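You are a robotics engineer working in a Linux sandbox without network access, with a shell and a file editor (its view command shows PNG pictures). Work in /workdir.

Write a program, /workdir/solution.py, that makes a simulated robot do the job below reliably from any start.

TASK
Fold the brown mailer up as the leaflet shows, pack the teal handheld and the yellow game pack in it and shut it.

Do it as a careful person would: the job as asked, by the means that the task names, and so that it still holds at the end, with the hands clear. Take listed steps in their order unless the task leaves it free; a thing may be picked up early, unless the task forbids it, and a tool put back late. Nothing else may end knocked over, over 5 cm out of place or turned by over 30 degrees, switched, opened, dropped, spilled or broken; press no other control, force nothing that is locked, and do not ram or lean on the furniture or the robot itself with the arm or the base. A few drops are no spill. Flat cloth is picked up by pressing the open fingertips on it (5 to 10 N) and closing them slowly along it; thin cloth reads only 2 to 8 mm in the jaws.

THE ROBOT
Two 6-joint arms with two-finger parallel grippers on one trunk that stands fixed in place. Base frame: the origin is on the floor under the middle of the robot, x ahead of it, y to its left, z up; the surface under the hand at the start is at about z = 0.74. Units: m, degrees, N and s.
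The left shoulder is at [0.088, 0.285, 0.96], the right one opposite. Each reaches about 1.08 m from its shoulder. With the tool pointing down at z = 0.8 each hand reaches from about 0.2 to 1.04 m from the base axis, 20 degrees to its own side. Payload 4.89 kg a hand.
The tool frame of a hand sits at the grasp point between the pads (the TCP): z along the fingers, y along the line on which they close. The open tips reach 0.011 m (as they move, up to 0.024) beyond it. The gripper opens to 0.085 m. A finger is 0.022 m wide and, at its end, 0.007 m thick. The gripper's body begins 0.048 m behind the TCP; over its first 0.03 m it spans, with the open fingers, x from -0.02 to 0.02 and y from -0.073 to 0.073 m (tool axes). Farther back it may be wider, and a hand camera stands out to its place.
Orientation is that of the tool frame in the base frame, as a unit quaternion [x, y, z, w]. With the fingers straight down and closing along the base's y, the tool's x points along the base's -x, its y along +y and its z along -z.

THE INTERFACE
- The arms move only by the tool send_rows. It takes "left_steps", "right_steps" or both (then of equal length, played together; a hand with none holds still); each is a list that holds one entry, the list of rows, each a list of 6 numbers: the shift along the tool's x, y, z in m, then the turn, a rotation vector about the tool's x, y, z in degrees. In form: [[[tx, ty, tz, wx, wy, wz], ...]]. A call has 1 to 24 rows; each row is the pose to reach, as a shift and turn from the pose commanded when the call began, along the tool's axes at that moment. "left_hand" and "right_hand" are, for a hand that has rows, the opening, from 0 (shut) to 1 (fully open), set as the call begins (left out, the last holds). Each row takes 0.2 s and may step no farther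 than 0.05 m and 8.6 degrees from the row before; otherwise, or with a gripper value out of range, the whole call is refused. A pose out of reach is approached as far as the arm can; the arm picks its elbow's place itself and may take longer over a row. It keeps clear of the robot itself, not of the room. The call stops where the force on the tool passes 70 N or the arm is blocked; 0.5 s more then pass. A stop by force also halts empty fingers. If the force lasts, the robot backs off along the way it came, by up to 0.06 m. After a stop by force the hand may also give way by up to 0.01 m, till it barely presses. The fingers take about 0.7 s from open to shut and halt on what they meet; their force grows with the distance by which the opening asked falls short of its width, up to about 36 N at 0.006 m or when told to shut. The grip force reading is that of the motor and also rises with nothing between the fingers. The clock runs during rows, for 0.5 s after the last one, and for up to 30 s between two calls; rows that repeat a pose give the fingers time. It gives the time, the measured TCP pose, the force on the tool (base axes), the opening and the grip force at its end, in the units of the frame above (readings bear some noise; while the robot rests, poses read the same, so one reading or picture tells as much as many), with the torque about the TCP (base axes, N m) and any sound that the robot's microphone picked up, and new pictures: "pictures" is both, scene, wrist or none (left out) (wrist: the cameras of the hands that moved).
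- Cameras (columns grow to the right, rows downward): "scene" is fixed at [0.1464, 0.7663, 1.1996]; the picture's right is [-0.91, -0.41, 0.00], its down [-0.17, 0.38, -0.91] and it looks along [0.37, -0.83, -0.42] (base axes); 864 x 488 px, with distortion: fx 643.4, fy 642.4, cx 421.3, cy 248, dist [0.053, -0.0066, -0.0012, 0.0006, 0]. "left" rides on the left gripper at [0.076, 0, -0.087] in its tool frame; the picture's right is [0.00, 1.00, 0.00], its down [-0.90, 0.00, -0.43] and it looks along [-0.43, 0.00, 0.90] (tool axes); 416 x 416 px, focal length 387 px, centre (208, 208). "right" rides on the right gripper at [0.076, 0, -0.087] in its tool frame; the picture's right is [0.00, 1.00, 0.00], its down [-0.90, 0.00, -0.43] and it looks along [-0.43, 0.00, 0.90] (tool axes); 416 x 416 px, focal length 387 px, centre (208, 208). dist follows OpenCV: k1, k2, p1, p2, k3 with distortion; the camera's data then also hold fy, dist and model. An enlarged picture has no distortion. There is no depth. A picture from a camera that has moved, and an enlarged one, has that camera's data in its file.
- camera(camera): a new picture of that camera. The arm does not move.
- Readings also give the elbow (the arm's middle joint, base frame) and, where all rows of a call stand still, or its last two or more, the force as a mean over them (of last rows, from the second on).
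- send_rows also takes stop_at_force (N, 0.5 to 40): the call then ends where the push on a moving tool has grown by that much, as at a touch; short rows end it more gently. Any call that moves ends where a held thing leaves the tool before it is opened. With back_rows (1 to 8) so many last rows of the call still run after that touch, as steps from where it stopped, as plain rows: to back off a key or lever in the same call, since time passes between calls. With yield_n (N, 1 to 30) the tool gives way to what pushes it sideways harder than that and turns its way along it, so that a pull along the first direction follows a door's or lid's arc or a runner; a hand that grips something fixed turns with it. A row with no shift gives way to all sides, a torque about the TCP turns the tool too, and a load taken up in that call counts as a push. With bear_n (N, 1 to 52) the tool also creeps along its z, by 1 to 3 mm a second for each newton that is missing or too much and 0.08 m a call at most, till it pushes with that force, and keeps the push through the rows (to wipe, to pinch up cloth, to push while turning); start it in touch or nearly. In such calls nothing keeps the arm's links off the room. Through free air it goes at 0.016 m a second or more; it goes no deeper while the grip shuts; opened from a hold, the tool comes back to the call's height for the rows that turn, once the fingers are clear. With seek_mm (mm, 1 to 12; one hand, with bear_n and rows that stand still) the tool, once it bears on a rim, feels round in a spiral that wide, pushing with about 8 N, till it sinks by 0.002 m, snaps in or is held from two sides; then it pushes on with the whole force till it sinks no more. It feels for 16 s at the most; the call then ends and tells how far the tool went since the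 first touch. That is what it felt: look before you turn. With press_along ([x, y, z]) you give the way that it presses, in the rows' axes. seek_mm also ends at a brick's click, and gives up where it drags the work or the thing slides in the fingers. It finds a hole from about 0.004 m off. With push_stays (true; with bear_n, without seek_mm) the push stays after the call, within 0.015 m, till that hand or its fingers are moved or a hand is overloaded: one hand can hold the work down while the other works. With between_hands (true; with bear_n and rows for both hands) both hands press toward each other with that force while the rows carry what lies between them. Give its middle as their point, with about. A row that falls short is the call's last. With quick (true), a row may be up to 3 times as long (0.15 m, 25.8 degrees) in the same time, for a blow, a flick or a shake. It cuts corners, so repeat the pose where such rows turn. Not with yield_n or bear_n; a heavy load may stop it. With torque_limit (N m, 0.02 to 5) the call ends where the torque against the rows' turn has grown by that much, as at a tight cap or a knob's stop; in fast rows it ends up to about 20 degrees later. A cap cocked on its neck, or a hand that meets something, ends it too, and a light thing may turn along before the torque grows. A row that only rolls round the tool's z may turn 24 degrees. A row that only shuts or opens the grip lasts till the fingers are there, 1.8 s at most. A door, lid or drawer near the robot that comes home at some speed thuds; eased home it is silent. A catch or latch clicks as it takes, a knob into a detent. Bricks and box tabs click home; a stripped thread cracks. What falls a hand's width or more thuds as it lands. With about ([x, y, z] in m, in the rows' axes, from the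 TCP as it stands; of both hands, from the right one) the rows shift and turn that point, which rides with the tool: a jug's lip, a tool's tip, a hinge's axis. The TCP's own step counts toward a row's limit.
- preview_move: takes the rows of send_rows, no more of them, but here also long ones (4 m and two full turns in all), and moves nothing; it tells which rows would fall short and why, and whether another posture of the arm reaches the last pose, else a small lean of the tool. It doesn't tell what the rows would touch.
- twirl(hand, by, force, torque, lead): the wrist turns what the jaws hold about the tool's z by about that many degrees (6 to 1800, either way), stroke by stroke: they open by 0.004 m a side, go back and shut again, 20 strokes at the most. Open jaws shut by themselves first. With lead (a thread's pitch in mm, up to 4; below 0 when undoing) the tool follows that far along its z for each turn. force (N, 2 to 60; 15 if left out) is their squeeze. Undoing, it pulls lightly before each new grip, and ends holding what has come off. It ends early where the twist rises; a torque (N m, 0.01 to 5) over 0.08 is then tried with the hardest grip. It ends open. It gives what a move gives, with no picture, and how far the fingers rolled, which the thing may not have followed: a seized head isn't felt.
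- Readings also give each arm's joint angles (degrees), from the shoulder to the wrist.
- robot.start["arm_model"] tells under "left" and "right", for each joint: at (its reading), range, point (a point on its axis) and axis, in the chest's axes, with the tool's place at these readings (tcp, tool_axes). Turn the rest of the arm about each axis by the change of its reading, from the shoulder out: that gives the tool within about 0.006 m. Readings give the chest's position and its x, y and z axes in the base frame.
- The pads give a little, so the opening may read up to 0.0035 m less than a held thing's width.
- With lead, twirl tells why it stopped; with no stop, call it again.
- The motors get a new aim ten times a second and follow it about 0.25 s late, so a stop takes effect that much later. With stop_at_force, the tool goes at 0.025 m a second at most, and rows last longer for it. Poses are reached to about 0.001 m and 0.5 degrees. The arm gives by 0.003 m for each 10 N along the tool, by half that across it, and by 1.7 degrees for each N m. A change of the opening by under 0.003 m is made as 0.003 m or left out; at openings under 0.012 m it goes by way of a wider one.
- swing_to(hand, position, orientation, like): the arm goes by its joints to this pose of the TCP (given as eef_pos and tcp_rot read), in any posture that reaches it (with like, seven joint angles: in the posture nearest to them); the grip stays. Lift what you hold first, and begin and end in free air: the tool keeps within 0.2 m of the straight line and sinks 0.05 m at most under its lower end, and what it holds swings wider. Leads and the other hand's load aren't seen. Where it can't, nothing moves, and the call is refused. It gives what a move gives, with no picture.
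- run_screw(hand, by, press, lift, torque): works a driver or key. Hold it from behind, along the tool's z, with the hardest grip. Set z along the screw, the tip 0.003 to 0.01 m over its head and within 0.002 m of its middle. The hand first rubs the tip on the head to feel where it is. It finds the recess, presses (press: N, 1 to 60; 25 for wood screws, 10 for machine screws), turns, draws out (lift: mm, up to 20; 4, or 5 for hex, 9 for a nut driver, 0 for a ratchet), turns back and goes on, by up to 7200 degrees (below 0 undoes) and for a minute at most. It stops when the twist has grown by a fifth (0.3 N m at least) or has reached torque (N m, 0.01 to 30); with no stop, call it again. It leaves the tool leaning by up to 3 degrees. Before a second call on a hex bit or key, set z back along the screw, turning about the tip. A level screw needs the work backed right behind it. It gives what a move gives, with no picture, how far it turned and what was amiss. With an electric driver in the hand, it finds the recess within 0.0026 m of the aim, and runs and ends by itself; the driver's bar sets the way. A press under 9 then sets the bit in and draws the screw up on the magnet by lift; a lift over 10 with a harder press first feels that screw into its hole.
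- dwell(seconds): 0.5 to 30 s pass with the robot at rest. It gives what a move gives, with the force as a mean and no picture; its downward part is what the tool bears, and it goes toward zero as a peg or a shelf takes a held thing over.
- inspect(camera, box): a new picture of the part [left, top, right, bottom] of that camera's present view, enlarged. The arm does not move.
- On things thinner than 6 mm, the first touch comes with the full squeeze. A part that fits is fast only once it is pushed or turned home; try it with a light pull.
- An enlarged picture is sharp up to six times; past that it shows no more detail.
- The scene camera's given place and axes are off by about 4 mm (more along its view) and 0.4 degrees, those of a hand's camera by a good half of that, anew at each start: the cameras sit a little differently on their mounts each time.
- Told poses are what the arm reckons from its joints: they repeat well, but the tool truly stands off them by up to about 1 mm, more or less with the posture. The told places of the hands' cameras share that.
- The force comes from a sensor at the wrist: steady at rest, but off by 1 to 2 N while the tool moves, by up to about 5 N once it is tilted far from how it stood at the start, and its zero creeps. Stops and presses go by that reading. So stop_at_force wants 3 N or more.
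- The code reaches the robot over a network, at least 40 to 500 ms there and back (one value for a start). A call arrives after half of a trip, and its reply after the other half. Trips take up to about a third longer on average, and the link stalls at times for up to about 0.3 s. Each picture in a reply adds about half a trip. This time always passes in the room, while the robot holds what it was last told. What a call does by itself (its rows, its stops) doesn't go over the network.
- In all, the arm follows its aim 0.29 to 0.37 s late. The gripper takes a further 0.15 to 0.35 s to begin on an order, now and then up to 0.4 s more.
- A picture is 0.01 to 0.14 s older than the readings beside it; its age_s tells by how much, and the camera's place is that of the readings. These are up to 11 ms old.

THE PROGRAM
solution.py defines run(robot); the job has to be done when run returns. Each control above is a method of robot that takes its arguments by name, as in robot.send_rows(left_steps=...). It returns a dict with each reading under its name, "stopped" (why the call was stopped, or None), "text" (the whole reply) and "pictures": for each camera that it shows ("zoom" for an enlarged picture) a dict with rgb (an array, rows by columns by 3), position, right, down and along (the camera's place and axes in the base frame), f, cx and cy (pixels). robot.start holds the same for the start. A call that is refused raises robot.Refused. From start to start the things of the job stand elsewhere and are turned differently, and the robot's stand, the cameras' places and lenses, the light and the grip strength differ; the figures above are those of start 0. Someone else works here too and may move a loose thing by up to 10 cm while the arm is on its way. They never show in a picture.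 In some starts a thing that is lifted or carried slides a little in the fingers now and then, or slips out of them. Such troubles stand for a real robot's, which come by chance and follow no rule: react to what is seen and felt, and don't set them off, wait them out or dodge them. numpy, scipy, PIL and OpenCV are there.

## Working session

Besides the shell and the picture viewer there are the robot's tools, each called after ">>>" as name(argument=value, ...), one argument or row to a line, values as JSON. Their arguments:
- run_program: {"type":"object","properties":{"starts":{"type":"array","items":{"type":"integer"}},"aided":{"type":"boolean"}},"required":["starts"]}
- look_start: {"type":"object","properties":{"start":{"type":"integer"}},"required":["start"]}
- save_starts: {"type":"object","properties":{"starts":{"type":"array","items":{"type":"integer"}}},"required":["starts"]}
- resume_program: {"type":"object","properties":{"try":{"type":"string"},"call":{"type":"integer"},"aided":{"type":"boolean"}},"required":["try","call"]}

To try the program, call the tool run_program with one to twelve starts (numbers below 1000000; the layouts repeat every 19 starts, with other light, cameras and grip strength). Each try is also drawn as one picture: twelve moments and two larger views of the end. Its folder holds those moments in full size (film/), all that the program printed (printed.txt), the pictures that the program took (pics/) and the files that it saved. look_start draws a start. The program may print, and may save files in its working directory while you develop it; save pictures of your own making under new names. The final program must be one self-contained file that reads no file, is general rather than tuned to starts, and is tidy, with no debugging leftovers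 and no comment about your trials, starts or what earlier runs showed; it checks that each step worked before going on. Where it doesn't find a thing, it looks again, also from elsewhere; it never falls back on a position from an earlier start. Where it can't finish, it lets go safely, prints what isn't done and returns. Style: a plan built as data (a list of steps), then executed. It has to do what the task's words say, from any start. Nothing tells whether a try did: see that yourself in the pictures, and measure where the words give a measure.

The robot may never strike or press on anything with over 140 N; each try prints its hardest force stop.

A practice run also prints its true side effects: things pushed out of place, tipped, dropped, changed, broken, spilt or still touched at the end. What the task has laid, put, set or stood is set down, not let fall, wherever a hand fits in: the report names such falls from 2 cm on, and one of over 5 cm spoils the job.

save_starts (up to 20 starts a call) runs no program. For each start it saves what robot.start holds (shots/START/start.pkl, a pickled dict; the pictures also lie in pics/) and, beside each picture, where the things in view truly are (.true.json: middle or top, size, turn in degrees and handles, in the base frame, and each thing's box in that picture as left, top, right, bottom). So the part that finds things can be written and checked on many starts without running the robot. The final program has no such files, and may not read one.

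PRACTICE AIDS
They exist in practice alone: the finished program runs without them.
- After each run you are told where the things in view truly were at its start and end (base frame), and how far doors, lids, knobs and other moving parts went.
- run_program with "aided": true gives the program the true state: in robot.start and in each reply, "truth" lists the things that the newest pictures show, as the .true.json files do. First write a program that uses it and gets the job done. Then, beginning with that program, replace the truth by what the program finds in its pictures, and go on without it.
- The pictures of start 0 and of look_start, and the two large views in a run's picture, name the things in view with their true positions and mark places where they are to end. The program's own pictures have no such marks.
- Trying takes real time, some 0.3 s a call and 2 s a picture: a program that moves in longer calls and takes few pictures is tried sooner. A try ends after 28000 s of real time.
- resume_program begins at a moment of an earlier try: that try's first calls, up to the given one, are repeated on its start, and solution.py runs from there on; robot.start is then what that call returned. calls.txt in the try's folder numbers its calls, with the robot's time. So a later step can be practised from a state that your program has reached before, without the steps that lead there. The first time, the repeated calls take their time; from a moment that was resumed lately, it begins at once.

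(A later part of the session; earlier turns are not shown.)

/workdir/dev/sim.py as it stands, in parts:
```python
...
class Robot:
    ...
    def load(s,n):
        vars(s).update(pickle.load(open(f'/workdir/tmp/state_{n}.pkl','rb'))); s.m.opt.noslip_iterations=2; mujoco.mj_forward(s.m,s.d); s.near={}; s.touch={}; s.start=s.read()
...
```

>>> run_program(
  starts=[40,32,33,34,35,37],
  aided=true,
)

```text
start 40: the program ran to its end; ended at 450 s after 197 calls; force stops 1, the hardest at 70 N; side effects: none; picture: runs/060_start40/film.png
truly, at the start (base frame, m): brown mailer middle [0.509, -0.121, 0.741], turned 131.0 degrees; teal handheld middle [0.65, -0.34, 0.749], turned 50.0 degrees; brown mailer inside top [0.506, -0.123, 0.743], turned 131.0 degrees; yellow game pack middle [0.494, 0.152, 0.748], turned -14.0 degrees; yellow cloth middle [0.64, -0.513, 0.756], its own corners [[0.615, -0.445, 0.741], [0.564, -0.528, 0.741], [0.694, -0.633, 0.741], [0.734, -0.455, 0.741]], 34% lying open; brown mailer right front ear middle [0.496, 0.024, 0.741], turned to -0.0 degrees (shut 90.0, open 0.0); brown mailer front wall middle [0.573, -0.064, 0.741], turned to 0.0 degrees (shut 90.0, open 0.0); brown mailer right outer wall middle [0.426, -0.026, 0.741], turned to -0.0 degrees (shut 90.0, open 0.0); brown mailer right wall top middle [0.405, -0.001, 0.741], turned to 0.0 degrees (shut 90.0, open 0.0); brown mailer left inner wall middle [0.634, -0.265, 0.741], turned to 0.0 degrees (shut 90.0, open 0.0); brown mailer right inner wall middle [0.384, 0.023, 0.741], turned to 0.0 degrees (shut 90.0, open 0.0); brown mailer left lid wing middle [0.449, -0.313, 0.741], turned to 0.0 degrees (shut 90.0, open 0.0); brown mailer left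 back ear middle [0.522, -0.265, 0.741], turned to 0.0 degrees (shut 90.0, open 0.0); brown mailer left wall top middle [0.613, -0.24, 0.741], turned to 0.0 degrees (shut 90.0, open 0.0); brown mailer left outer wall middle [0.591, -0.215, 0.741], turned to -0.0 degrees (shut 90.0, open 0.0); brown mailer right back ear middle [0.368, -0.087, 0.741], turned to 0.0 degrees (shut 90.0, open 0.0)
truly, at the end (base frame, m): brown mailer middle [0.576, -0.041, 0.741], turned -93.0 degrees; teal handheld middle [0.674, -0.346, 0.749], turned 50.0 degrees; brown mailer inside top [0.58, -0.041, 0.743], turned -93.0 degrees; yellow game pack middle [0.69, 0.15, 0.748], turned -35.0 degrees; brown mailer tuck flap middle [0.694, -0.047, 0.919], turned to -10.4 degrees (shut 90.0, open 0.0); brown mailer right lid wing middle [0.673, -0.153, 0.84], turned to -0.0 degrees (shut 90.0, open 0.0); brown mailer left lid wing middle [0.685, 0.059, 0.84], turned to -0.0 degrees (shut 90.0, open 0.0); brown mailer right front ear middle [0.485, -0.153, 0.742], turned to 1.1 degrees (shut 90.0, open 0.0); brown mailer left front ear middle [0.498, 0.081, 0.742], turned to 0.8 degrees (shut 90.0, open 0.0); brown mailer lid middle [0.679, -0.047, 0.84], turned to 35.0 degrees (shut 90.0, open 0.0); brown mailer right outer wall middle [0.569, -0.166, 0.742], turned to 0.3 degrees (shut 90.0, open 0.0); brown mailer right wall top middle [0.567, -0.199, 0.742], turned to 0.1 degrees (shut 90.0, open 0.0); brown mailer left outer wall middle [0.583, 0.084, 0.742], turned to 0.1 degrees (shut 90.0, open 0.0); brown mailer front wall middle [0.49, -0.036, 0.742], turned to 0.7 degrees (shut 90.0, open 0.0); brown mailer right inner wall middle [0.565, -0.231, 0.742], turned to 0.1 degrees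 (shut 90.0, open 0.0); brown mailer left wall top middle [0.585, 0.117, 0.742], turned to -0.0 degrees (shut 90.0, open 0.0)
truly, parts that move: brown mailer right front ear turns from 90 (shut) to 0 (open) degrees: -0 at the start, -0 to 1.3 on the way, 1.1 at the end; brown mailer front wall turns from 90 (shut) to 0 (open) degrees: 0 at the start, 0 to 0.7 on the way, 0.7 at the end; brown mailer right outer wall turns from 90 (shut) to 0 (open) degrees: -0 at the start, -0 to 0.7 on the way, 0.3 at the end; brown mailer right wall top turns from 90 (shut) to 0 (open) degrees: 0 at the start, 0 to 0.1 on the way, 0.1 at the end; brown mailer left inner wall turns from 90 (shut) to 0 (open) degrees: 0 at the start, 0 to 0 on the way, -0 at the end; brown mailer right inner wall turns from 90 (shut) to 0 (open) degrees: 0 at the start, 0 to 0.1 on the way, 0.1 at the end; brown mailer left lid wing turns from 90 (shut) to 0 (open) degrees: 0 at the start, 0 to 0 on the way, -0 at the end; brown mailer left back ear turns from 90 (shut) to 0 (open) degrees: 0 at the start, 0 to 0 on the way, 0 at the end
#50 101s lift the lid's edge FAILED @509,-119,131 (0.4 1.7 -0.0) lid=-0/-0 
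Trying to lift the lid's edge: stopped in row 11 (right hand): the force on the tool passed its limit at 70 N (the readings are from after the stop); the commanded pose is now the measured one
#103 232s bring the mailer square befo FAILED @568,-43,-95 (-0.0 1.2 0.0) back=49/47 
Trying to bring the mailer square before the robot: the mailer has not come along
#151 345s bring the mailer square befo FAILED @565,-32,-92 (0.3 1.2 0.5) back=48/48 
Trying to bring the mailer square before the robot: the mailer has not come along
#173 395s bring the mailer square befo FAILED @574,-33,-91 (0.3 1.5 0.5) back=51/48 
Trying to bring the mailer square before the robot: the mailer has not come along
#195 445s bring the mailer square befo FAILED @576,-39,-93 (-0.1 1.8 -0.2) back=50/48 
Trying to bring the mailer square before the robot: the mailer has not come along
Not done: bring the mailer square before the robot; lift the front wall; fold the back wall up; fold the front wall up; fold the right back ear in; fold the right front ear in; set the walls upright; lift the right side's edge; roll the right side wall in and lock it; fold the left back ear in; fold the left front ear in; lift the left side's edge; roll the left side wall in and lock it; fold the lid's left wing in; fold the lid's right wing in; fold the lid's flap; pack the handheld; slide the handheld to the back wall; pack the game pack; shut the lid

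start 32: the program ran to its end; ended at 833 s after 381 calls; force stops 0; side effects: none; picture: runs/060_start32/film.png
truly, at the start (base frame, m): brown mailer middle [0.354, 0.04, 0.741], turned -101.0 degrees; teal handheld middle [0.58, -0.167, 0.749], turned -17.0 degrees; brown mailer inside top [0.358, 0.04, 0.743], turned -101.0 degrees; yellow game pack middle [0.541, 0.215, 0.748], turned 55.0 degrees; brown mailer right lid wing middle [0.502, -0.096, 0.741], turned to 0.0 degrees (shut 90.0, open 0.0); brown mailer tuck flap middle [0.601, -0.007, 0.741], turned to -0.0 degrees (shut 90.0, open 0.0); brown mailer lid middle [0.522, 0.008, 0.741], turned to -0.0 degrees (shut 90.0, open 0.0); brown mailer right back ear middle [0.415, -0.091, 0.741], turned to 0.0 degrees (shut 90.0, open 0.0); mailer leaflet middle [0.79, 0.047, 0.873], turned -84.0 degrees; yellow cloth middle [0.59, -0.364, 0.756], its own corners [[0.565, -0.295, 0.741], [0.514, -0.378, 0.741], [0.644, -0.483, 0.741], [0.684, -0.305, 0.741]], 34% lying open; brown mailer back wall middle [0.439, 0.024, 0.741], turned to -0.0 degrees (shut 90.0, open 0.0); brown mailer left lid wing middle [0.543, 0.112, 0.741], turned to 0.0 degrees (shut 90.0, open 0.0); brown mailer left back ear middle [0.46, 0.14, 0.741], turned to 0.0 degrees (shut 90.0, open 0.0); brown mailer left inner wall middle [0.39, 0.228, 0.741], turned to 0.0 degrees (shut 90.0, open 0.0); brown mailer right outer wall middle [0.331, -0.083, 0.741], turned to -0.0 degrees (shut 90.0, open 0.0); brown mailer right wall top middle [0.324, -0.115, 0.741], turned to 0.0 degrees (shut 90.0, open 0.0)
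truly, at the end (base frame, m): brown mailer middle [0.413, 0.018, 0.741], turned -93.0 degrees; teal handheld middle [0.441, 0.018, 0.752], turned 87.0 degrees; brown mailer inside top [0.417, 0.018, 0.743], turned -93.0 degrees; yellow game pack middle [0.39, 0.033, 0.751], turned 87.0 degrees; brown mailer right wall top middle [0.408, -0.074, 0.8], turned to 90.9 degrees (shut 90.0, open 0.0); brown mailer left wall top middle [0.417, 0.111, 0.8], turned to 92.6 degrees (shut 90.0, open 0.0); brown mailer right front ear middle [0.376, -0.073, 0.77], turned to 89.5 degrees (shut 90.0, open 0.0); brown mailer right lid wing middle [0.409, -0.064, 0.777], turned to 96.0 degrees (shut 90.0, open 0.0); brown mailer left lid wing middle [0.417, 0.101, 0.777], turned to 95.9 degrees (shut 90.0, open 0.0); brown mailer lid middle [0.413, 0.018, 0.798], turned to 91.2 degrees (shut 90.0, open 0.0); brown mailer right outer wall middle [0.408, -0.078, 0.771], turned to 89.5 degrees (shut 90.0, open 0.0); brown mailer right inner wall middle [0.409, -0.07, 0.771], turned to 88.4 degrees (shut 90.0, open 0.0); brown mailer left outer wall middle [0.417, 0.114, 0.771], turned to 89.5 degrees (shut 90.0, open 0.0); brown mailer left inner wall middle [0.417, 0.107, 0.771], turned to 86.7 degrees (shut 90.0, open 0.0); brown mailer front wall middle [0.356, 0.021, 0.771], turned to 89.2 degrees (shut 90.0, open 0.0); brown mailer tuck flap middle [0.359, 0.021, 0.77], turned to 88.3 degrees (shut 90.0, open 0.0)
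truly, parts that move: brown mailer right lid wing turns from 90 (shut) to 0 (open) degrees: 0 at the start, 0 to 168.2 on the way, 96 at the end; brown mailer tuck flap turns from 90 (shut) to 0 (open) degrees: -0 at the start, -15.7 to 120.6 on the way, 88.3 at the end; brown mailer lid turns from 90 (shut) to 0 (open) degrees: -0 at the start, -56.2 to 91.2 on the way, 91.2 at the end; brown mailer right back ear turns from 90 (shut) to 0 (open) degrees: 0 at the start, -58.6 to 149.1 on the way, 89.5 at the end; brown mailer back wall turns from 90 (shut) to 0 (open) degrees: -0 at the start, -0 to 154.9 on the way, 91.2 at the end; brown mailer left lid wing turns from 90 (shut) to 0 (open) degrees: 0 at the start, -0.2 to 167.8 on the way, 95.9 at the end; brown mailer left back ear turns from 90 (shut) to 0 (open) degrees: 0 at the start, -58.6 to 157.3 on the way, 90 at the end; brown mailer left inner wall turns from 90 (shut) to 0 (open) degrees: 0 at the start, 0 to 139 on the way, 86.7 at the end
The mailer is folded, packed and shut.

start 33: the program ran to its end; ended at 403 s after 198 calls; force stops 0; side effects: none; picture: runs/060_start33/film.png
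truly, at the start (base frame, m): brown mailer middle [0.326, -0.036, 0.741], turned -95.0 degrees; teal handheld middle [0.498, -0.307, 0.749], turned -24.0 degrees; brown mailer inside top [0.33, -0.036, 0.743], turned -95.0 degrees; yellow game pack middle [0.59, 0.147, 0.748], turned 130.0 degrees; yellow cloth middle [0.54, -0.464, 0.756], its own corners [[0.515, -0.395, 0.741], [0.464, -0.478, 0.741], [0.594, -0.583, 0.741], [0.634, -0.405, 0.741]], 34% lying open; brown mailer left lid wing middle [0.506, 0.054, 0.741], turned to 0.0 degrees (shut 90.0, open 0.0); brown mailer left back ear middle [0.421, 0.073, 0.741], turned to 0.0 degrees (shut 90.0, open 0.0); brown mailer lid middle [0.495, -0.052, 0.741], turned to -0.0 degrees (shut 90.0, open 0.0); brown mailer tuck flap middle [0.576, -0.059, 0.741], turned to -0.0 degrees (shut 90.0, open 0.0); brown mailer right lid wing middle [0.487, -0.157, 0.741], turned to 0.0 degrees (shut 90.0, open 0.0); brown mailer left inner wall middle [0.343, 0.154, 0.741], turned to 0.0 degrees (shut 90.0, open 0.0); brown mailer left wall top middle [0.34, 0.122, 0.741], turned to 0.0 degrees (shut 90.0, open 0.0); brown mailer left outer wall middle [0.337, 0.089, 0.741], turned to -0.0 degrees (shut 90.0, open 0.0); brown mailer back wall middle [0.411, -0.044, 0.741], turned to -0.0 degrees (shut 90.0, open 0.0); brown mailer right back ear middle [0.399, -0.161, 0.741], turned to 0.0 degrees (shut 90.0, open 0.0); mailer leaflet middle [0.778, -0.095, 0.873], turned -94.0 degrees
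truly, at the end (base frame, m): brown mailer middle [0.407, -0.031, 0.741], turned -90.0 degrees; teal handheld middle [0.498, -0.307, 0.749], turned -24.0 degrees; brown mailer inside top [0.411, -0.031, 0.743], turned -90.0 degrees; yellow game pack middle [0.59, 0.147, 0.748], turned 130.0 degrees; brown mailer left front ear middle [0.337, 0.085, 0.768], turned to -19.9 degrees (shut 90.0, open 0.0); brown mailer left lid wing middle [0.496, 0.075, 0.849], turned to -0.0 degrees (shut 90.0, open 0.0); brown mailer right lid wing middle [0.495, -0.137, 0.849], turned to -0.0 degrees (shut 90.0, open 0.0); brown mailer tuck flap middle [0.531, -0.031, 0.92], turned to 8.9 degrees (shut 90.0, open 0.0); brown mailer right front ear middle [0.37, -0.125, 0.774], turned to 86.3 degrees (shut 90.0, open 0.0); brown mailer front wall middle [0.345, -0.031, 0.77], turned to 79.1 degrees (shut 90.0, open 0.0); brown mailer lid middle [0.495, -0.031, 0.848], turned to -25.3 degrees (shut 90.0, open 0.0); brown mailer left outer wall middle [0.407, 0.095, 0.742], turned to 0.1 degrees (shut 90.0, open 0.0); brown mailer left wall top middle [0.408, 0.128, 0.742], turned to -0.0 degrees (shut 90.0, open 0.0); brown mailer right back ear middle [0.441, -0.125, 0.771], turned to 85.9 degrees (shut 90.0, open 0.0); brown mailer left back ear middle [0.477, 0.084, 0.769], turned to -27.1 degrees (shut 90.0, open 0.0); brown mailer left inner wall middle [0.408, 0.16, 0.742], turned to -0.0 degrees (shut 90.0, open 0.0)
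truly, parts that move: brown mailer left lid wing turns from 90 (shut) to 0 (open) degrees: 0 at the start, 0 to 0 on the way, -0 at the end; brown mailer left back ear turns from 90 (shut) to 0 (open) degrees: 0 at the start, -55.1 to 0 on the way, -27.1 at the end; brown mailer lid turns from 90 (shut) to 0 (open) degrees: -0 at the start, -53.2 to 34.9 on the way, -25.3 at the end; brown mailer tuck flap turns from 90 (shut) to 0 (open) degrees: -0 at the start, -13.6 to 24 on the way, 8.9 at the end; brown mailer right lid wing turns from 90 (shut) to 0 (open) degrees: 0 at the start, 0 to 0 on the way, -0 at the end; brown mailer left inner wall turns from 90 (shut) to 0 (open) degrees: 0 at the start, 0 to 0 on the way, -0 at the end; brown mailer left wall top turns from 90 (shut) to 0 (open) degrees: 0 at the start, 0 to 0 on the way, -0 at the end; brown mailer left outer wall turns from 90 (shut) to 0 (open) degrees: -0 at the start, -0 to 0.3 on the way, 0.1 at the end
#138 295s lift the right side's edge FAILED @406,-30,-90 (0.1 -0.3 -0.1) ri=-1/-0 
Trying to lift the right side's edge: the crease 'right inner' rests at only -1 degrees
#157 329s lift the right side's edge FAILED @407,-30,-90 (0.6 0.6 -0.2) ri=-1/0 
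Trying to lift the right side's edge: the crease 'right inner' rests at only -1 degrees
#176 364s lift the right side's edge FAILED @407,-31,-90 (-0.0 0.5 -0.3) ri=-1/0 
Trying to lift the right side's edge: the crease 'right inner' rests at only -1 degrees
#195 398s lift the right side's edge FAILED @408,-31,-90 (0.6 0.2 -0.4) ri=-1/0 
Trying to lift the right side's edge: the crease 'right inner' rests at only -1 degrees
Not done: lift the right side's edge; roll the right side wall in and lock it; fold the left back ear in; fold the left front ear in; lift the left side's edge; roll the left side wall in and lock it; fold the lid's left wing in; fold the lid's right wing in; fold the lid's flap; pack the handheld; slide the handheld to the back wall; pack the game pack; shut the lid

start 34: the program ran to its end; ended at 432 s after 218 calls; force stops 0; side effects: none; picture: runs/060_start34/film.png
truly, at the start (base frame, m): brown mailer middle [0.354, -0.089, 0.741], turned -82.0 degrees; teal handheld middle [0.531, -0.297, 0.749], turned 35.0 degrees; brown mailer inside top [0.358, -0.089, 0.743], turned -82.0 degrees; yellow game pack middle [0.556, 0.158, 0.748], turned 111.0 degrees; brown mailer right inner wall middle [0.379, -0.278, 0.741], turned to 0.0 degrees (shut 90.0, open 0.0); brown mailer right back ear middle [0.453, -0.194, 0.741], turned to 0.0 degrees (shut 90.0, open 0.0); brown mailer right wall top middle [0.375, -0.246, 0.741], turned to 0.0 degrees (shut 90.0, open 0.0); brown mailer right outer wall middle [0.371, -0.214, 0.741], turned to -0.0 degrees (shut 90.0, open 0.0); brown mailer right lid wing middle [0.538, -0.172, 0.741], turned to 0.0 degrees (shut 90.0, open 0.0); yellow cloth middle [0.54, -0.464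, 0.756], its own corners [[0.515, -0.395, 0.741], [0.464, -0.478, 0.741], [0.594, -0.583, 0.741], [0.634, -0.405, 0.741]], 34% lying open; brown mailer right front ear middle [0.286, -0.217, 0.741], turned to -0.0 degrees (shut 90.0, open 0.0); brown mailer left lid wing middle [0.51, 0.039, 0.741], turned to 0.0 degrees (shut 90.0, open 0.0); brown mailer back wall middle [0.439, -0.078, 0.741], turned to -0.0 degrees (shut 90.0, open 0.0); mailer leaflet middle [0.737, -0.139, 0.873], turned -92.0 degrees; brown mailer lid middle [0.523, -0.067, 0.741], turned to -0.0 degrees (shut 90.0, open 0.0); brown mailer left back ear middle [0.422, 0.038, 0.741], turned to 0.0 degrees (shut 90.0, open 0.0)
truly, at the end (base frame, m): brown mailer middle [0.406, -0.033, 0.741], turned -90.0 degrees; teal handheld middle [0.531, -0.297, 0.749], turned 35.0 degrees; brown mailer inside top [0.41, -0.033, 0.743], turned -90.0 degrees; yellow game pack middle [0.556, 0.158, 0.748], turned 111.0 degrees; brown mailer left front ear middle [0.336, 0.082, 0.768], turned to -22.3 degrees (shut 90.0, open 0.0); brown mailer left lid wing middle [0.494, 0.073, 0.849], turned to -0.0 degrees (shut 90.0, open 0.0); brown mailer right lid wing middle [0.495, -0.139, 0.849], turned to -0.0 degrees (shut 90.0, open 0.0); brown mailer tuck flap middle [0.529, -0.033, 0.921], turned to 9.5 degrees (shut 90.0, open 0.0); brown mailer right front ear middle [0.371, -0.128, 0.773], turned to 86.6 degrees (shut 90.0, open 0.0); brown mailer front wall middle [0.345, -0.034, 0.77], turned to 81.9 degrees (shut 90.0, open 0.0); brown mailer lid middle [0.494, -0.033, 0.848], turned to -24.7 degrees (shut 90.0, open 0.0); brown mailer left outer wall middle [0.405, 0.092, 0.742], turned to 0.1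 degrees (shut 90.0, open 0.0); brown mailer left wall top middle [0.405, 0.125, 0.742], turned to -0.0 degrees (shut 90.0, open 0.0); brown mailer right back ear middle [0.441, -0.127, 0.772], turned to 87.6 degrees (shut 90.0, open 0.0); brown mailer left back ear middle [0.475, 0.082, 0.769], turned to -26.1 degrees (shut 90.0, open 0.0); brown mailer left inner wall middle [0.405, 0.157, 0.742], turned to -0.0 degrees (shut 90.0, open 0.0)
truly, parts that move: brown mailer right inner wall turns from 90 (shut) to 0 (open) degrees: 0 at the start, 0 to 0 on the way, 0 at the end; brown mailer right back ear turns from 90 (shut) to 0 (open) degrees: 0 at the start, -53.5 to 151.7 on the way, 87.6 at the end; brown mailer right wall top turns from 90 (shut) to 0 (open) degrees: 0 at the start, 0 to 0 on the way, -0 at the end; brown mailer right outer wall turns from 90 (shut) to 0 (open) degrees: -0 at the start, -0 to 0.2 on the way, 0 at the end; brown mailer right lid wing turns from 90 (shut) to 0 (open) degrees: 0 at the start, 0 to 0 on the way, -0 at the end; brown mailer right front ear turns from 90 (shut) to 0 (open) degrees: -0 at the start, -45.6 to 149.7 on the way, 86.6 at the end; brown mailer left lid wing turns from 90 (shut) to 0 (open) degrees: 0 at the start, 0 to 0 on the way, -0 at the end; brown mailer back wall turns from 90 (shut) to 0 (open) degrees: -0 at the start, -0 to 153.4 on the way, 85.6 at the end
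#21 33s lift the lid's edge FAILED @356,-89,278 (1.6 -0.5 -0.4) lid=-2/-0 
Trying to lift the lid's edge: something lies where the finger has to go
#158 324s lift the right side's edge FAILED @406,-32,-89 (0.9 0.7 -0.3) ri=-1/0 
Trying to lift the right side's edge: the crease 'right inner' rests at only -1 degrees
#177 359s lift the right side's edge FAILED @406,-33,-89 (1.0 0.4 -0.4) ri=-1/0 
Trying to lift the right side's edge: the crease 'right inner' rests at only -1 degrees
#196 394s lift the right side's edge FAILED @407,-33,-89 (0.7 0.2 0.5) ri=-1/0 
Trying to lift the right side's edge: the crease 'right inner' rests at only -1 degrees
#215 427s lift the right side's edge FAILED @407,-33,-90 (1.0 -0.3 0.4) ri=-0/0 
Trying to lift the right side's edge: the crease 'right inner' rests at only -0 degrees
Not done: lift the right side's edge; roll the right side wall in and lock it; fold the left back ear in; fold the left front ear in; lift the left side's edge; roll the left side wall in and lock it; fold the lid's left wing in; fold the lid's right wing in; fold the lid's flap; pack the handheld; slide the handheld to the back wall; pack the game pack; shut the lid

start 35: the program ran to its end; ended at 806 s after 381 calls; force stops 0; side effects: none; picture: runs/060_start35/film.png
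truly, at the start (base frame, m): brown mailer middle [0.39, 0.014, 0.741], turned -111.0 degrees; teal handheld middle [0.642, -0.223, 0.749], turned -103.0 degrees; brown mailer inside top [0.393, 0.012, 0.743], turned -111.0 degrees; yellow game pack middle [0.634, 0.092, 0.748], turned 155.0 degrees; yellow cloth middle [0.59, -0.463, 0.756], its own corners [[0.565, -0.395, 0.741], [0.514, -0.478, 0.741], [0.644, -0.583, 0.741], [0.684, -0.405, 0.741]], 34% lying open; brown mailer left inner wall middle [0.46, 0.191, 0.741], turned to 0.0 degrees (shut 90.0, open 0.0); brown mailer left back ear middle [0.511, 0.092, 0.741], turned to 0.0 degrees (shut 90.0, open 0.0); brown mailer left wall top middle [0.448, 0.161, 0.741], turned to 0.0 degrees (shut 90.0, open 0.0); brown mailer right lid wing middle [0.51, -0.148, 0.741], turned to 0.0 degrees (shut 90.0, open 0.0); brown mailer left lid wing middle [0.588, 0.05, 0.741], turned to 0.0 degrees (shut 90.0, open 0.0); brown mailer tuck flap middle [0.623, -0.078, 0.741], turned to -0.0 degrees (shut 90.0, open 0.0); brown mailer left outer wall middle [0.436, 0.13, 0.741], turned to -0.0 degrees (shut 90.0, open 0.0); mailer leaflet middle [0.86, -0.021, 0.873], turned -109.0 degrees; brown mailer lid middle [0.548, -0.049, 0.741], turned to -0.0 degrees (shut 90.0, open 0.0); brown mailer right back ear middle [0.426, -0.127, 0.741], turned to 0.0 degrees (shut 90.0, open 0.0); brown mailer left front ear middle [0.354, 0.154, 0.741], turned to -0.0 degrees (shut 90.0, open 0.0)
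truly, at the end (base frame, m): brown mailer middle [0.427, 0.011, 0.741], turned -90.0 degrees; teal handheld middle [0.456, 0.01, 0.752], turned -90.0 degrees; brown mailer inside top [0.431, 0.011, 0.743], turned -90.0 degrees; yellow game pack middle [0.403, 0.026, 0.751], turned -91.0 degrees; brown mailer right wall top middle [0.427, -0.082, 0.8], turned to 91.1 degrees (shut 90.0, open 0.0); brown mailer left wall top middle [0.427, 0.103, 0.8], turned to 91.1 degrees (shut 90.0, open 0.0); brown mailer right front ear middle [0.395, -0.082, 0.77], turned to 89.5 degrees (shut 90.0, open 0.0); brown mailer left front ear middle [0.395, 0.103, 0.77], turned to 89.5 degrees (shut 90.0, open 0.0); brown mailer right lid wing middle [0.427, -0.072, 0.777], turned to 95.2 degrees (shut 90.0, open 0.0); brown mailer left lid wing middle [0.428, 0.093, 0.777], turned to 95.7 degrees (shut 90.0, open 0.0); brown mailer lid middle [0.427, 0.011, 0.798], turned to 91.2 degrees (shut 90.0, open 0.0); brown mailer right outer wall middle [0.427, -0.085, 0.771], turned to 89.5 degrees (shut 90.0, open 0.0); brown mailer right inner wall middle [0.427, -0.078, 0.771], turned to 88.2 degrees (shut 90.0, open 0.0); brown mailer left outer wall middle [0.427, 0.107, 0.771], turned to 89.5 degrees (shut 90.0, open 0.0); brown mailer left inner wall middle [0.427, 0.099, 0.771], turned to 88.3 degrees (shut 90.0, open 0.0); brown mailer front wall middle [0.37, 0.011, 0.771], turned to 89.2 degrees (shut 90.0, open 0.0)
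truly, parts that move: brown mailer left inner wall turns from 90 (shut) to 0 (open) degrees: 0 at the start, 0 to 140.1 on the way, 88.3 at the end; brown mailer left back ear turns from 90 (shut) to 0 (open) degrees: 0 at the start, -56.1 to 155.1 on the way, 90 at the end; brown mailer left wall top turns from 90 (shut) to 0 (open) degrees: 0 at the start, 0 to 94.6 on the way, 91.1 at the end; brown mailer right lid wing turns from 90 (shut) to 0 (open) degrees: 0 at the start, 0 to 164.6 on the way, 95.2 at the end; brown mailer left lid wing turns from 90 (shut) to 0 (open) degrees: 0 at the start, 0 to 166 on the way, 95.7 at the end; brown mailer tuck flap turns from 90 (shut) to 0 (open) degrees: -0 at the start, -13.3 to 119.6 on the way, 88.3 at the end; brown mailer left outer wall turns from 90 (shut) to 0 (open) degrees: -0 at the start, -0 to 90.5 on the way, 89.5 at the end; brown mailer lid turns from 90 (shut) to 0 (open) degrees: -0 at the start, -56.2 to 91.2 on the way, 91.2 at the end
#45 88s lift the lid's edge FAILED @390,13,248 (-0.5 -1.1 -0.6) lid=-2/0 
Trying to lift the lid's edge: the crease 'lid' rests at only -2 degrees
The mailer is folded, packed and shut.

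start 37: the program ran to its end; ended at 724 s after 343 calls; force stops 0; side effects: none; picture: runs/060_start37/film.png
truly, at the start (base frame, m): brown mailer middle [0.35, -0.087, 0.741], turned -87.0 degrees; teal handheld middle [0.605, -0.336, 0.749], turned -22.0 degrees; brown mailer inside top [0.354, -0.087, 0.743], turned -87.0 degrees; yellow game pack middle [0.676, 0.059, 0.748], turned 57.0 degrees; yellow cloth middle [0.59, -0.514, 0.756], its own corners [[0.565, -0.445, 0.741], [0.514, -0.528, 0.741], [0.644, -0.633, 0.741], [0.684, -0.455, 0.741]], 34% lying open; mailer leaflet middle [0.855, -0.033, 0.873], turned -96.0 degrees; brown mailer left lid wing middle [0.515, 0.029, 0.741], turned to 0.0 degrees (shut 90.0, open 0.0); brown mailer tuck flap middle [0.601, -0.072, 0.741], turned to -0.0 degrees (shut 90.0, open 0.0); brown mailer lid middle [0.52, -0.077, 0.741], turned to -0.0 degrees (shut 90.0, open 0.0); brown mailer left back ear middle [0.427, 0.035, 0.741], turned to 0.0 degrees (shut 90.0, open 0.0); brown mailer back wall middle [0.436, -0.082, 0.741], turned to -0.0 degrees (shut 90.0, open 0.0); brown mailer right lid wing middle [0.527, -0.183, 0.741], turned to 0.0 degrees (shut 90.0, open 0.0); brown mailer left wall top middle [0.34, 0.071, 0.741], turned to 0.0 degrees (shut 90.0, open 0.0); brown mailer left outer wall middle [0.342, 0.038, 0.741], turned to -0.0 degrees (shut 90.0, open 0.0); brown mailer left inner wall middle [0.339, 0.103, 0.741], turned to 0.0 degrees (shut 90.0, open 0.0); brown mailer right back ear middle [0.441, -0.199, 0.741], turned to 0.0 degrees (shut 90.0, open 0.0)
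truly, at the end (base frame, m): brown mailer middle [0.411, -0.035, 0.741], turned -88.0 degrees; teal handheld middle [0.439, -0.034, 0.752], turned 92.0 degrees; brown mailer inside top [0.415, -0.035, 0.743], turned -88.0 degrees; yellow game pack middle [0.386, -0.023, 0.751], turned 91.0 degrees; brown mailer left wall top middle [0.408, 0.058, 0.8], turned to 92.1 degrees (shut 90.0, open 0.0); brown mailer right wall top middle [0.413, -0.128, 0.8], turned to 91.0 degrees (shut 90.0, open 0.0); brown mailer right front ear middle [0.381, -0.128, 0.77], turned to 89.5 degrees (shut 90.0, open 0.0); brown mailer left lid wing middle [0.409, 0.047, 0.777], turned to 96.7 degrees (shut 90.0, open 0.0); brown mailer right lid wing middle [0.413, -0.117, 0.777], turned to 96.0 degrees (shut 90.0, open 0.0); brown mailer lid middle [0.411, -0.035, 0.798], turned to 91.3 degrees (shut 90.0, open 0.0); brown mailer left outer wall middle [0.408, 0.061, 0.771], turned to 89.5 degrees (shut 90.0, open 0.0); brown mailer left inner wall middle [0.408, 0.054, 0.771], turned to 87.3 degrees (shut 90.0, open 0.0); brown mailer right outer wall middle [0.413, -0.131, 0.771], turned to 89.5 degrees (shut 90.0, open 0.0); brown mailer right inner wall middle [0.413, -0.124, 0.771], turned to 88.3 degrees (shut 90.0, open 0.0); brown mailer front wall middle [0.354, -0.036, 0.771], turned to 89.3 degrees (shut 90.0, open 0.0); brown mailer tuck flap middle [0.357, -0.036, 0.77], turned to 88.3 degrees (shut 90.0, open 0.0)
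truly, parts that move: brown mailer left lid wing turns from 90 (shut) to 0 (open) degrees: 0 at the start, 0 to 168.1 on the way, 96.7 at the end; brown mailer tuck flap turns from 90 (shut) to 0 (open) degrees: -0 at the start, -14.7 to 120.6 on the way, 88.3 at the end; brown mailer lid turns from 90 (shut) to 0 (open) degrees: -0 at the start, -56 to 91.3 on the way, 91.3 at the end; brown mailer left back ear turns from 90 (shut) to 0 (open) degrees: 0 at the start, -47.8 to 159.6 on the way, 89.5 at the end; brown mailer back wall turns from 90 (shut) to 0 (open) degrees: -0 at the start, -0 to 151.9 on the way, 91.1 at the end; brown mailer right lid wing turns from 90 (shut) to 0 (open) degrees: 0 at the start, 0 to 168.6 on the way, 96 at the end; brown mailer left wall top turns from 90 (shut) to 0 (open) degrees: 0 at the start, 0 to 94.1 on the way, 92.1 at the end; brown mailer left outer wall turns from 90 (shut) to 0 (open) degrees: -0 at the start, -0.1 to 90.5 on the way, 89.5 at the end
The mailer is folded, packed and shut.
```

```bash
cd /workdir
for s in 33 34 37 32; do echo $s; grep -A20 -m2 "== lift the right side" runs/060_start$s/log.txt | grep -E " r (11|4|5|6|7|8|9|2[0-4]) tip \[(2[0-3]|19)" | cut -c1-90 | head -14; done
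```

```text
33
  #129 276s r 8 tip [230.9  -0.4  89.9] F [-0.9 -0.3  0.2] g0.0 other 39
  #132 281s r 11 tip [227.6  -0.6   0.2] F [ 0.6 -2.9  5.4] g0.0 other 39
  #133 284s r 8 tip [222.9  -0.3   2.4] F [2.7 0.1 4.6] g0.0 other 39
  #134 286s r 6 tip [222.7  -0.4   1.8] F [ 1.2 -1.   9.7] g0.0 other 39
  #135 291s r 24 tip [191.5  -0.4  50.8] F [-0.2  0.3 -0.2] g0.0 other 39
  #148 310s r 8 tip [228.6  -0.1  89.5] F [-0.8 -0.1  0. ] g0.0 other 40
  #151 316s r 11 tip [227.9   0.3   0.1] F [-0.3 -0.1  5. ] g0.0 other 39
  #152 318s r 8 tip [223.1  -0.1   2.7] F [ 2.4 -1.7  5. ] g0.0 other 40
  #153 320s r 6 tip [222.6   0.    1.5] F [ 1.3 -0.9 10. ] g0.0 other 39
  #154 326s r 24 tip [191.6  -0.2  50.2] F [ 0.  -0.1  0. ] g0.0 other 40
34
  #149 304s r 8 tip [228.9  -0.3  89.5] F [-0.4 -0.3  0.8] g0.0 other 40
  #152 310s r 11 tip [227.5  -0.5   0.3] F [-1.8 -1.2  5.9] g0.0 other 39
  #153 312s r 8 tip [223.3  -0.    2.6] F [3.3 0.9 6.2] g0.0 other 39
  #154 314s r 6 tip [223.2   0.1   1.8] F [ 4.  -0.1 10.4] g0.0 other 39
  #155 320s r 24 tip [191.1  -0.2  50.7] F [ 0.5 -0.3  0. ] g0.0 other 39
  #168 338s r 8 tip [228.7   0.7  89.5] F [ 0.2 -0.2  0.8] g0.0 other 39
  #171 345s r 11 tip [227.8  -0.8   0.3] F [0.2 0.2 5.7] g0.0 other 39
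  #172 347s r 8 tip [223.4  -0.5   2.8] F [3.1 0.1 4.4] g0.0 other 39
  #173 349s r 6 tip [223.3  -0.6   1.9] F [ 4.  -0.7 10.1] g0.0 other 39
  #174 354s r 24 tip [191.9  -1.   50.4] F [0.6 0.1 0.2] g0.0 other 39
37
  #130 283s r 8 tip [229.9   1.2  90.2] F [-0.1  0.4  0.2] g0.0 other 42
  #131 284s r 4 tip [229.6  -0.1  10. ] F [-0.3  0.   0.6] g0.0 other 42
  #133 289s r 11 tip [226.9  -0.5   0.5] F [-1.5 -3.1  8.4] g0.0 other 41
  #134 291s r 9 tip [224.5  -0.5   1.5] F [ 8.1  0.2 -0.3] g0.0 other 41
  #135 293s r 6 tip [224.7  -0.1   0.6] F [ 8.1 -1.2  6.6] g0.0 other 41
  #136 299s r 24 tip [192.2   0.1  53.3] F [4.9 0.5 5.8] g0.0 other 41
  #140 306s r 9 tip [238.3   0.1  89.7] F [-1.2 -0.3  0.4] g0.0 other 41
32
  #167 367s r 9 tip [230.7   0.1  90.5] F [-0.3 -0.7  0.6] g0.0 other 42
  #168 369s r 4 tip [228.8  -0.3  10.3] F [ 0.  -0.6  0.6] g0.0 other 41
  #170 374s r 11 tip [227.    0.3  -0. ] F [ 0.  -0.7  5.4] g0.0 other 41
  #171 376s r 8 tip [224.1  -0.2   0.8] F [ 7.1 -1.   0.7] g0.0 other 41
  #172 378s r 6 tip [224.   -0.1   0.3] F [ 8.6 -3.   9.4] g0.0 other 41
  #173 384s r 24 tip [191.9  -0.1  52.3] F [ 5.  -2.9  5.8] g0.0 other 41
  #177 392s r 9 tip [238.1  -1.   89.4] F [-1.9  0.5  0.3] g0.0 other 41
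```

```bash
cd /workdir; grep -A48 -m1 "== bring" runs/060_start40/log.txt | cut -c1-150 | grep -v "g85" ; python3 -c "
import pickle;S=pickle.load(open('runs/060_start40/states.pkl','rb'));print(S['make room for the folding']['place'])"; grep -B8 -m1 FAILED runs/060_start34/log.txt | cut -c1-130
```

```text
== bring the mailer square before the robot
  #91 197s r 5 tip [  0.5 133.1 153.7] F [ 0.2 -2.6  0.4] g2.8 other 40
  #92 200s r 8 tip [  0.5  27.1 171.6] F [ 1.1  3.8 -8.2] g2.8 other 40
  #93 204s r 0 tip [  0.5  27.  171.6] F [ 1.1  3.8 -8.4] g2.8 other 41
  #94 206s r 8 tip [  0.6 140.1 151.9] F [ 0.5 -5.4 -6.5] g3.1 other 40
  #95 208s l 1 tip [ -1.9 -28.2   4.5] F [ 0.6 -0.7 14.8] g0.0 other -4
  #96 210s l 5 tip [ 60.7 -23.3 116.2] F [0.9 0.1 0.2] g0.0 other 2
  #98 219s r 24 tip [ 581. -168.  895.] F [-1.2 -3.4  6.2] g3.1 other 0
  #99 223s r 12 tip [615. -31. 895.] F [ 1.1 -3.4  4.7] g3.1 other -0
  #100 227s r 4 tip [  0.3 143.8 162.6] F [0.  0.3 0.4] g70.4 other 0
  #101 229s r 6 tip [149.8 142.1 213.4] F [0.1 0.1 0.7] g70.4 other 0
  look 18 r x1 moved 108.8 err (-0.0 1.2 0.0) lid=28/31 flap=1/-7 back=49/47 front=0/1
==> FAILED @568,-43,-95 
== bring the mailer square before the robot
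  look 19 r x1 moved 0.6 err (0.5 1.3 0.0) lid=30/31 flap=-4/-7 back=47/47 front=0/1
  #107 240s l 9 tip [ 60.7 -23.8 140. ] F [ 0.9 -1.3  0.3] g0.0 other -0
  look 20 r x1 moved 0.1 err (0.5 1.3 -0.0) lid=30/31 flap=-6/-7 back=48/47 front=0/1
  #109 243s l 8 tip [ -1.  -28.9   9.1] F [ 1.1 -1.  -0.1] g0.0 other -0
  #110 245s l 6 tip [ -1.1 -28.8   4.2] F [  2.4 -11.   41.7] g0.0 other 0
  look 21 r x1 moved 0.5 err (0.6 0.9 -0.0) lid=27/31 flap=6/-7 back=49/47 front=0/1
  #112 247s l 1 tip [ -1.1 -28.8   4.3] F [ 1.2 -4.3 12.8] g0.0 other -0
  #113 249s l 5 tip [ 60.4 -23.5 118.1] F [ 0.6 -0.8  0.1] g0.0 other -0
  #120 268s l 1 tip [ 0.1  0.  99.3] F [0.5 0.1 0.2] g68.5 other 0
  #121 272s l 3 tip [ 0.6 -0.3  8.3] F [0.3 0.1 0.4] g68.5 other 0
  #122 275s l 5 tip [0.4 0.4 4.8] F [0.2 0.3 0.4] g52.1 other 0
  #123 276s l 2 tip [ 0.5  0.2 28.6] F [ 0.1 -0.2 -0.6] g52.1 other 0
  #124 277s l 1 tip [ 0.   0.  28.4] F [ 0.3 -0.1  0.1] g52.1 other 0
  #125 280s l 1 tip [0.3 0.1 5. ] F [0.2 0.  0.6] g52.1 other 0 stopped in row 1 (left hand): the force on the tool changed by as much as was asked; t
  #126 282s l 4 tip [0.4 0.  6.4] F [ 0.3 -0.1  0.5] g58.9 other 0
  #127 284s l 4 tip [ 0.2  0.4 81.9] F [0.4 0.  0.1] g58.9 other 0
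  #133 303s l 9 tip [ 60.5 -23.1 139. ] F [ 1.4 -1.2 -0.1] g0.0 other -0
  look 26 r x1 moved 0.1 err (0.6 0.9 -0.0) lid=27/31 flap=3/-7 back=49/47 front=0/1
  #135 306s l 8 tip [  0.  -28.7   9.7] F [ 0.8 -0.6  0.3] g0.0 other -0
  #136 309s l 6 tip [  0.2 -28.5   4.1] F [ 2.5 -9.9 38.8] g0.0 other -0
  look 27 r x1 moved 0.5 err (0.4 0.5 -0.1) lid=26/31 flap=9/-7 back=50/47 front=0/1
{'x': 470, 'y': -30, 'yaw': -90}
  #14 21s r 8 tip [ 60.2 -24.3 140.9] F [-0.6 -1.5  1.3] g0.0 other 1
  look 7 l x1 moved 0.6 err (1.7 -0.7 -0.4) lid=-1/-0 flap=-1/? back=1/-0 front=0/0
  #16 24s r 8 tip [ -1.  -27.7   8.2] F [-0.3 -1.1  1.4] g0.0 other 1
  #17 26s r 6 tip [ -0.9 -27.7   4.4] F [-0.5 -6.7 41.5] g0.0 other 1
  look 8 l x1 moved 0.3 err (1.6 -0.5 -0.4) lid=-2/-0 flap=-1/? back=1/-0 front=0/0
  #19 preview every row is in reach
  #20 31s l 21 tip [  1.  287.9  88.6] F [-0.1 -0.2  0.6] g0.0 other 41
  #21 33s l 3 tip [ -1.9 288.4  15.7] F [ 1.6 -7.2 13.6] g0.0 other 41
==> FAILED @356,-89,278 
```

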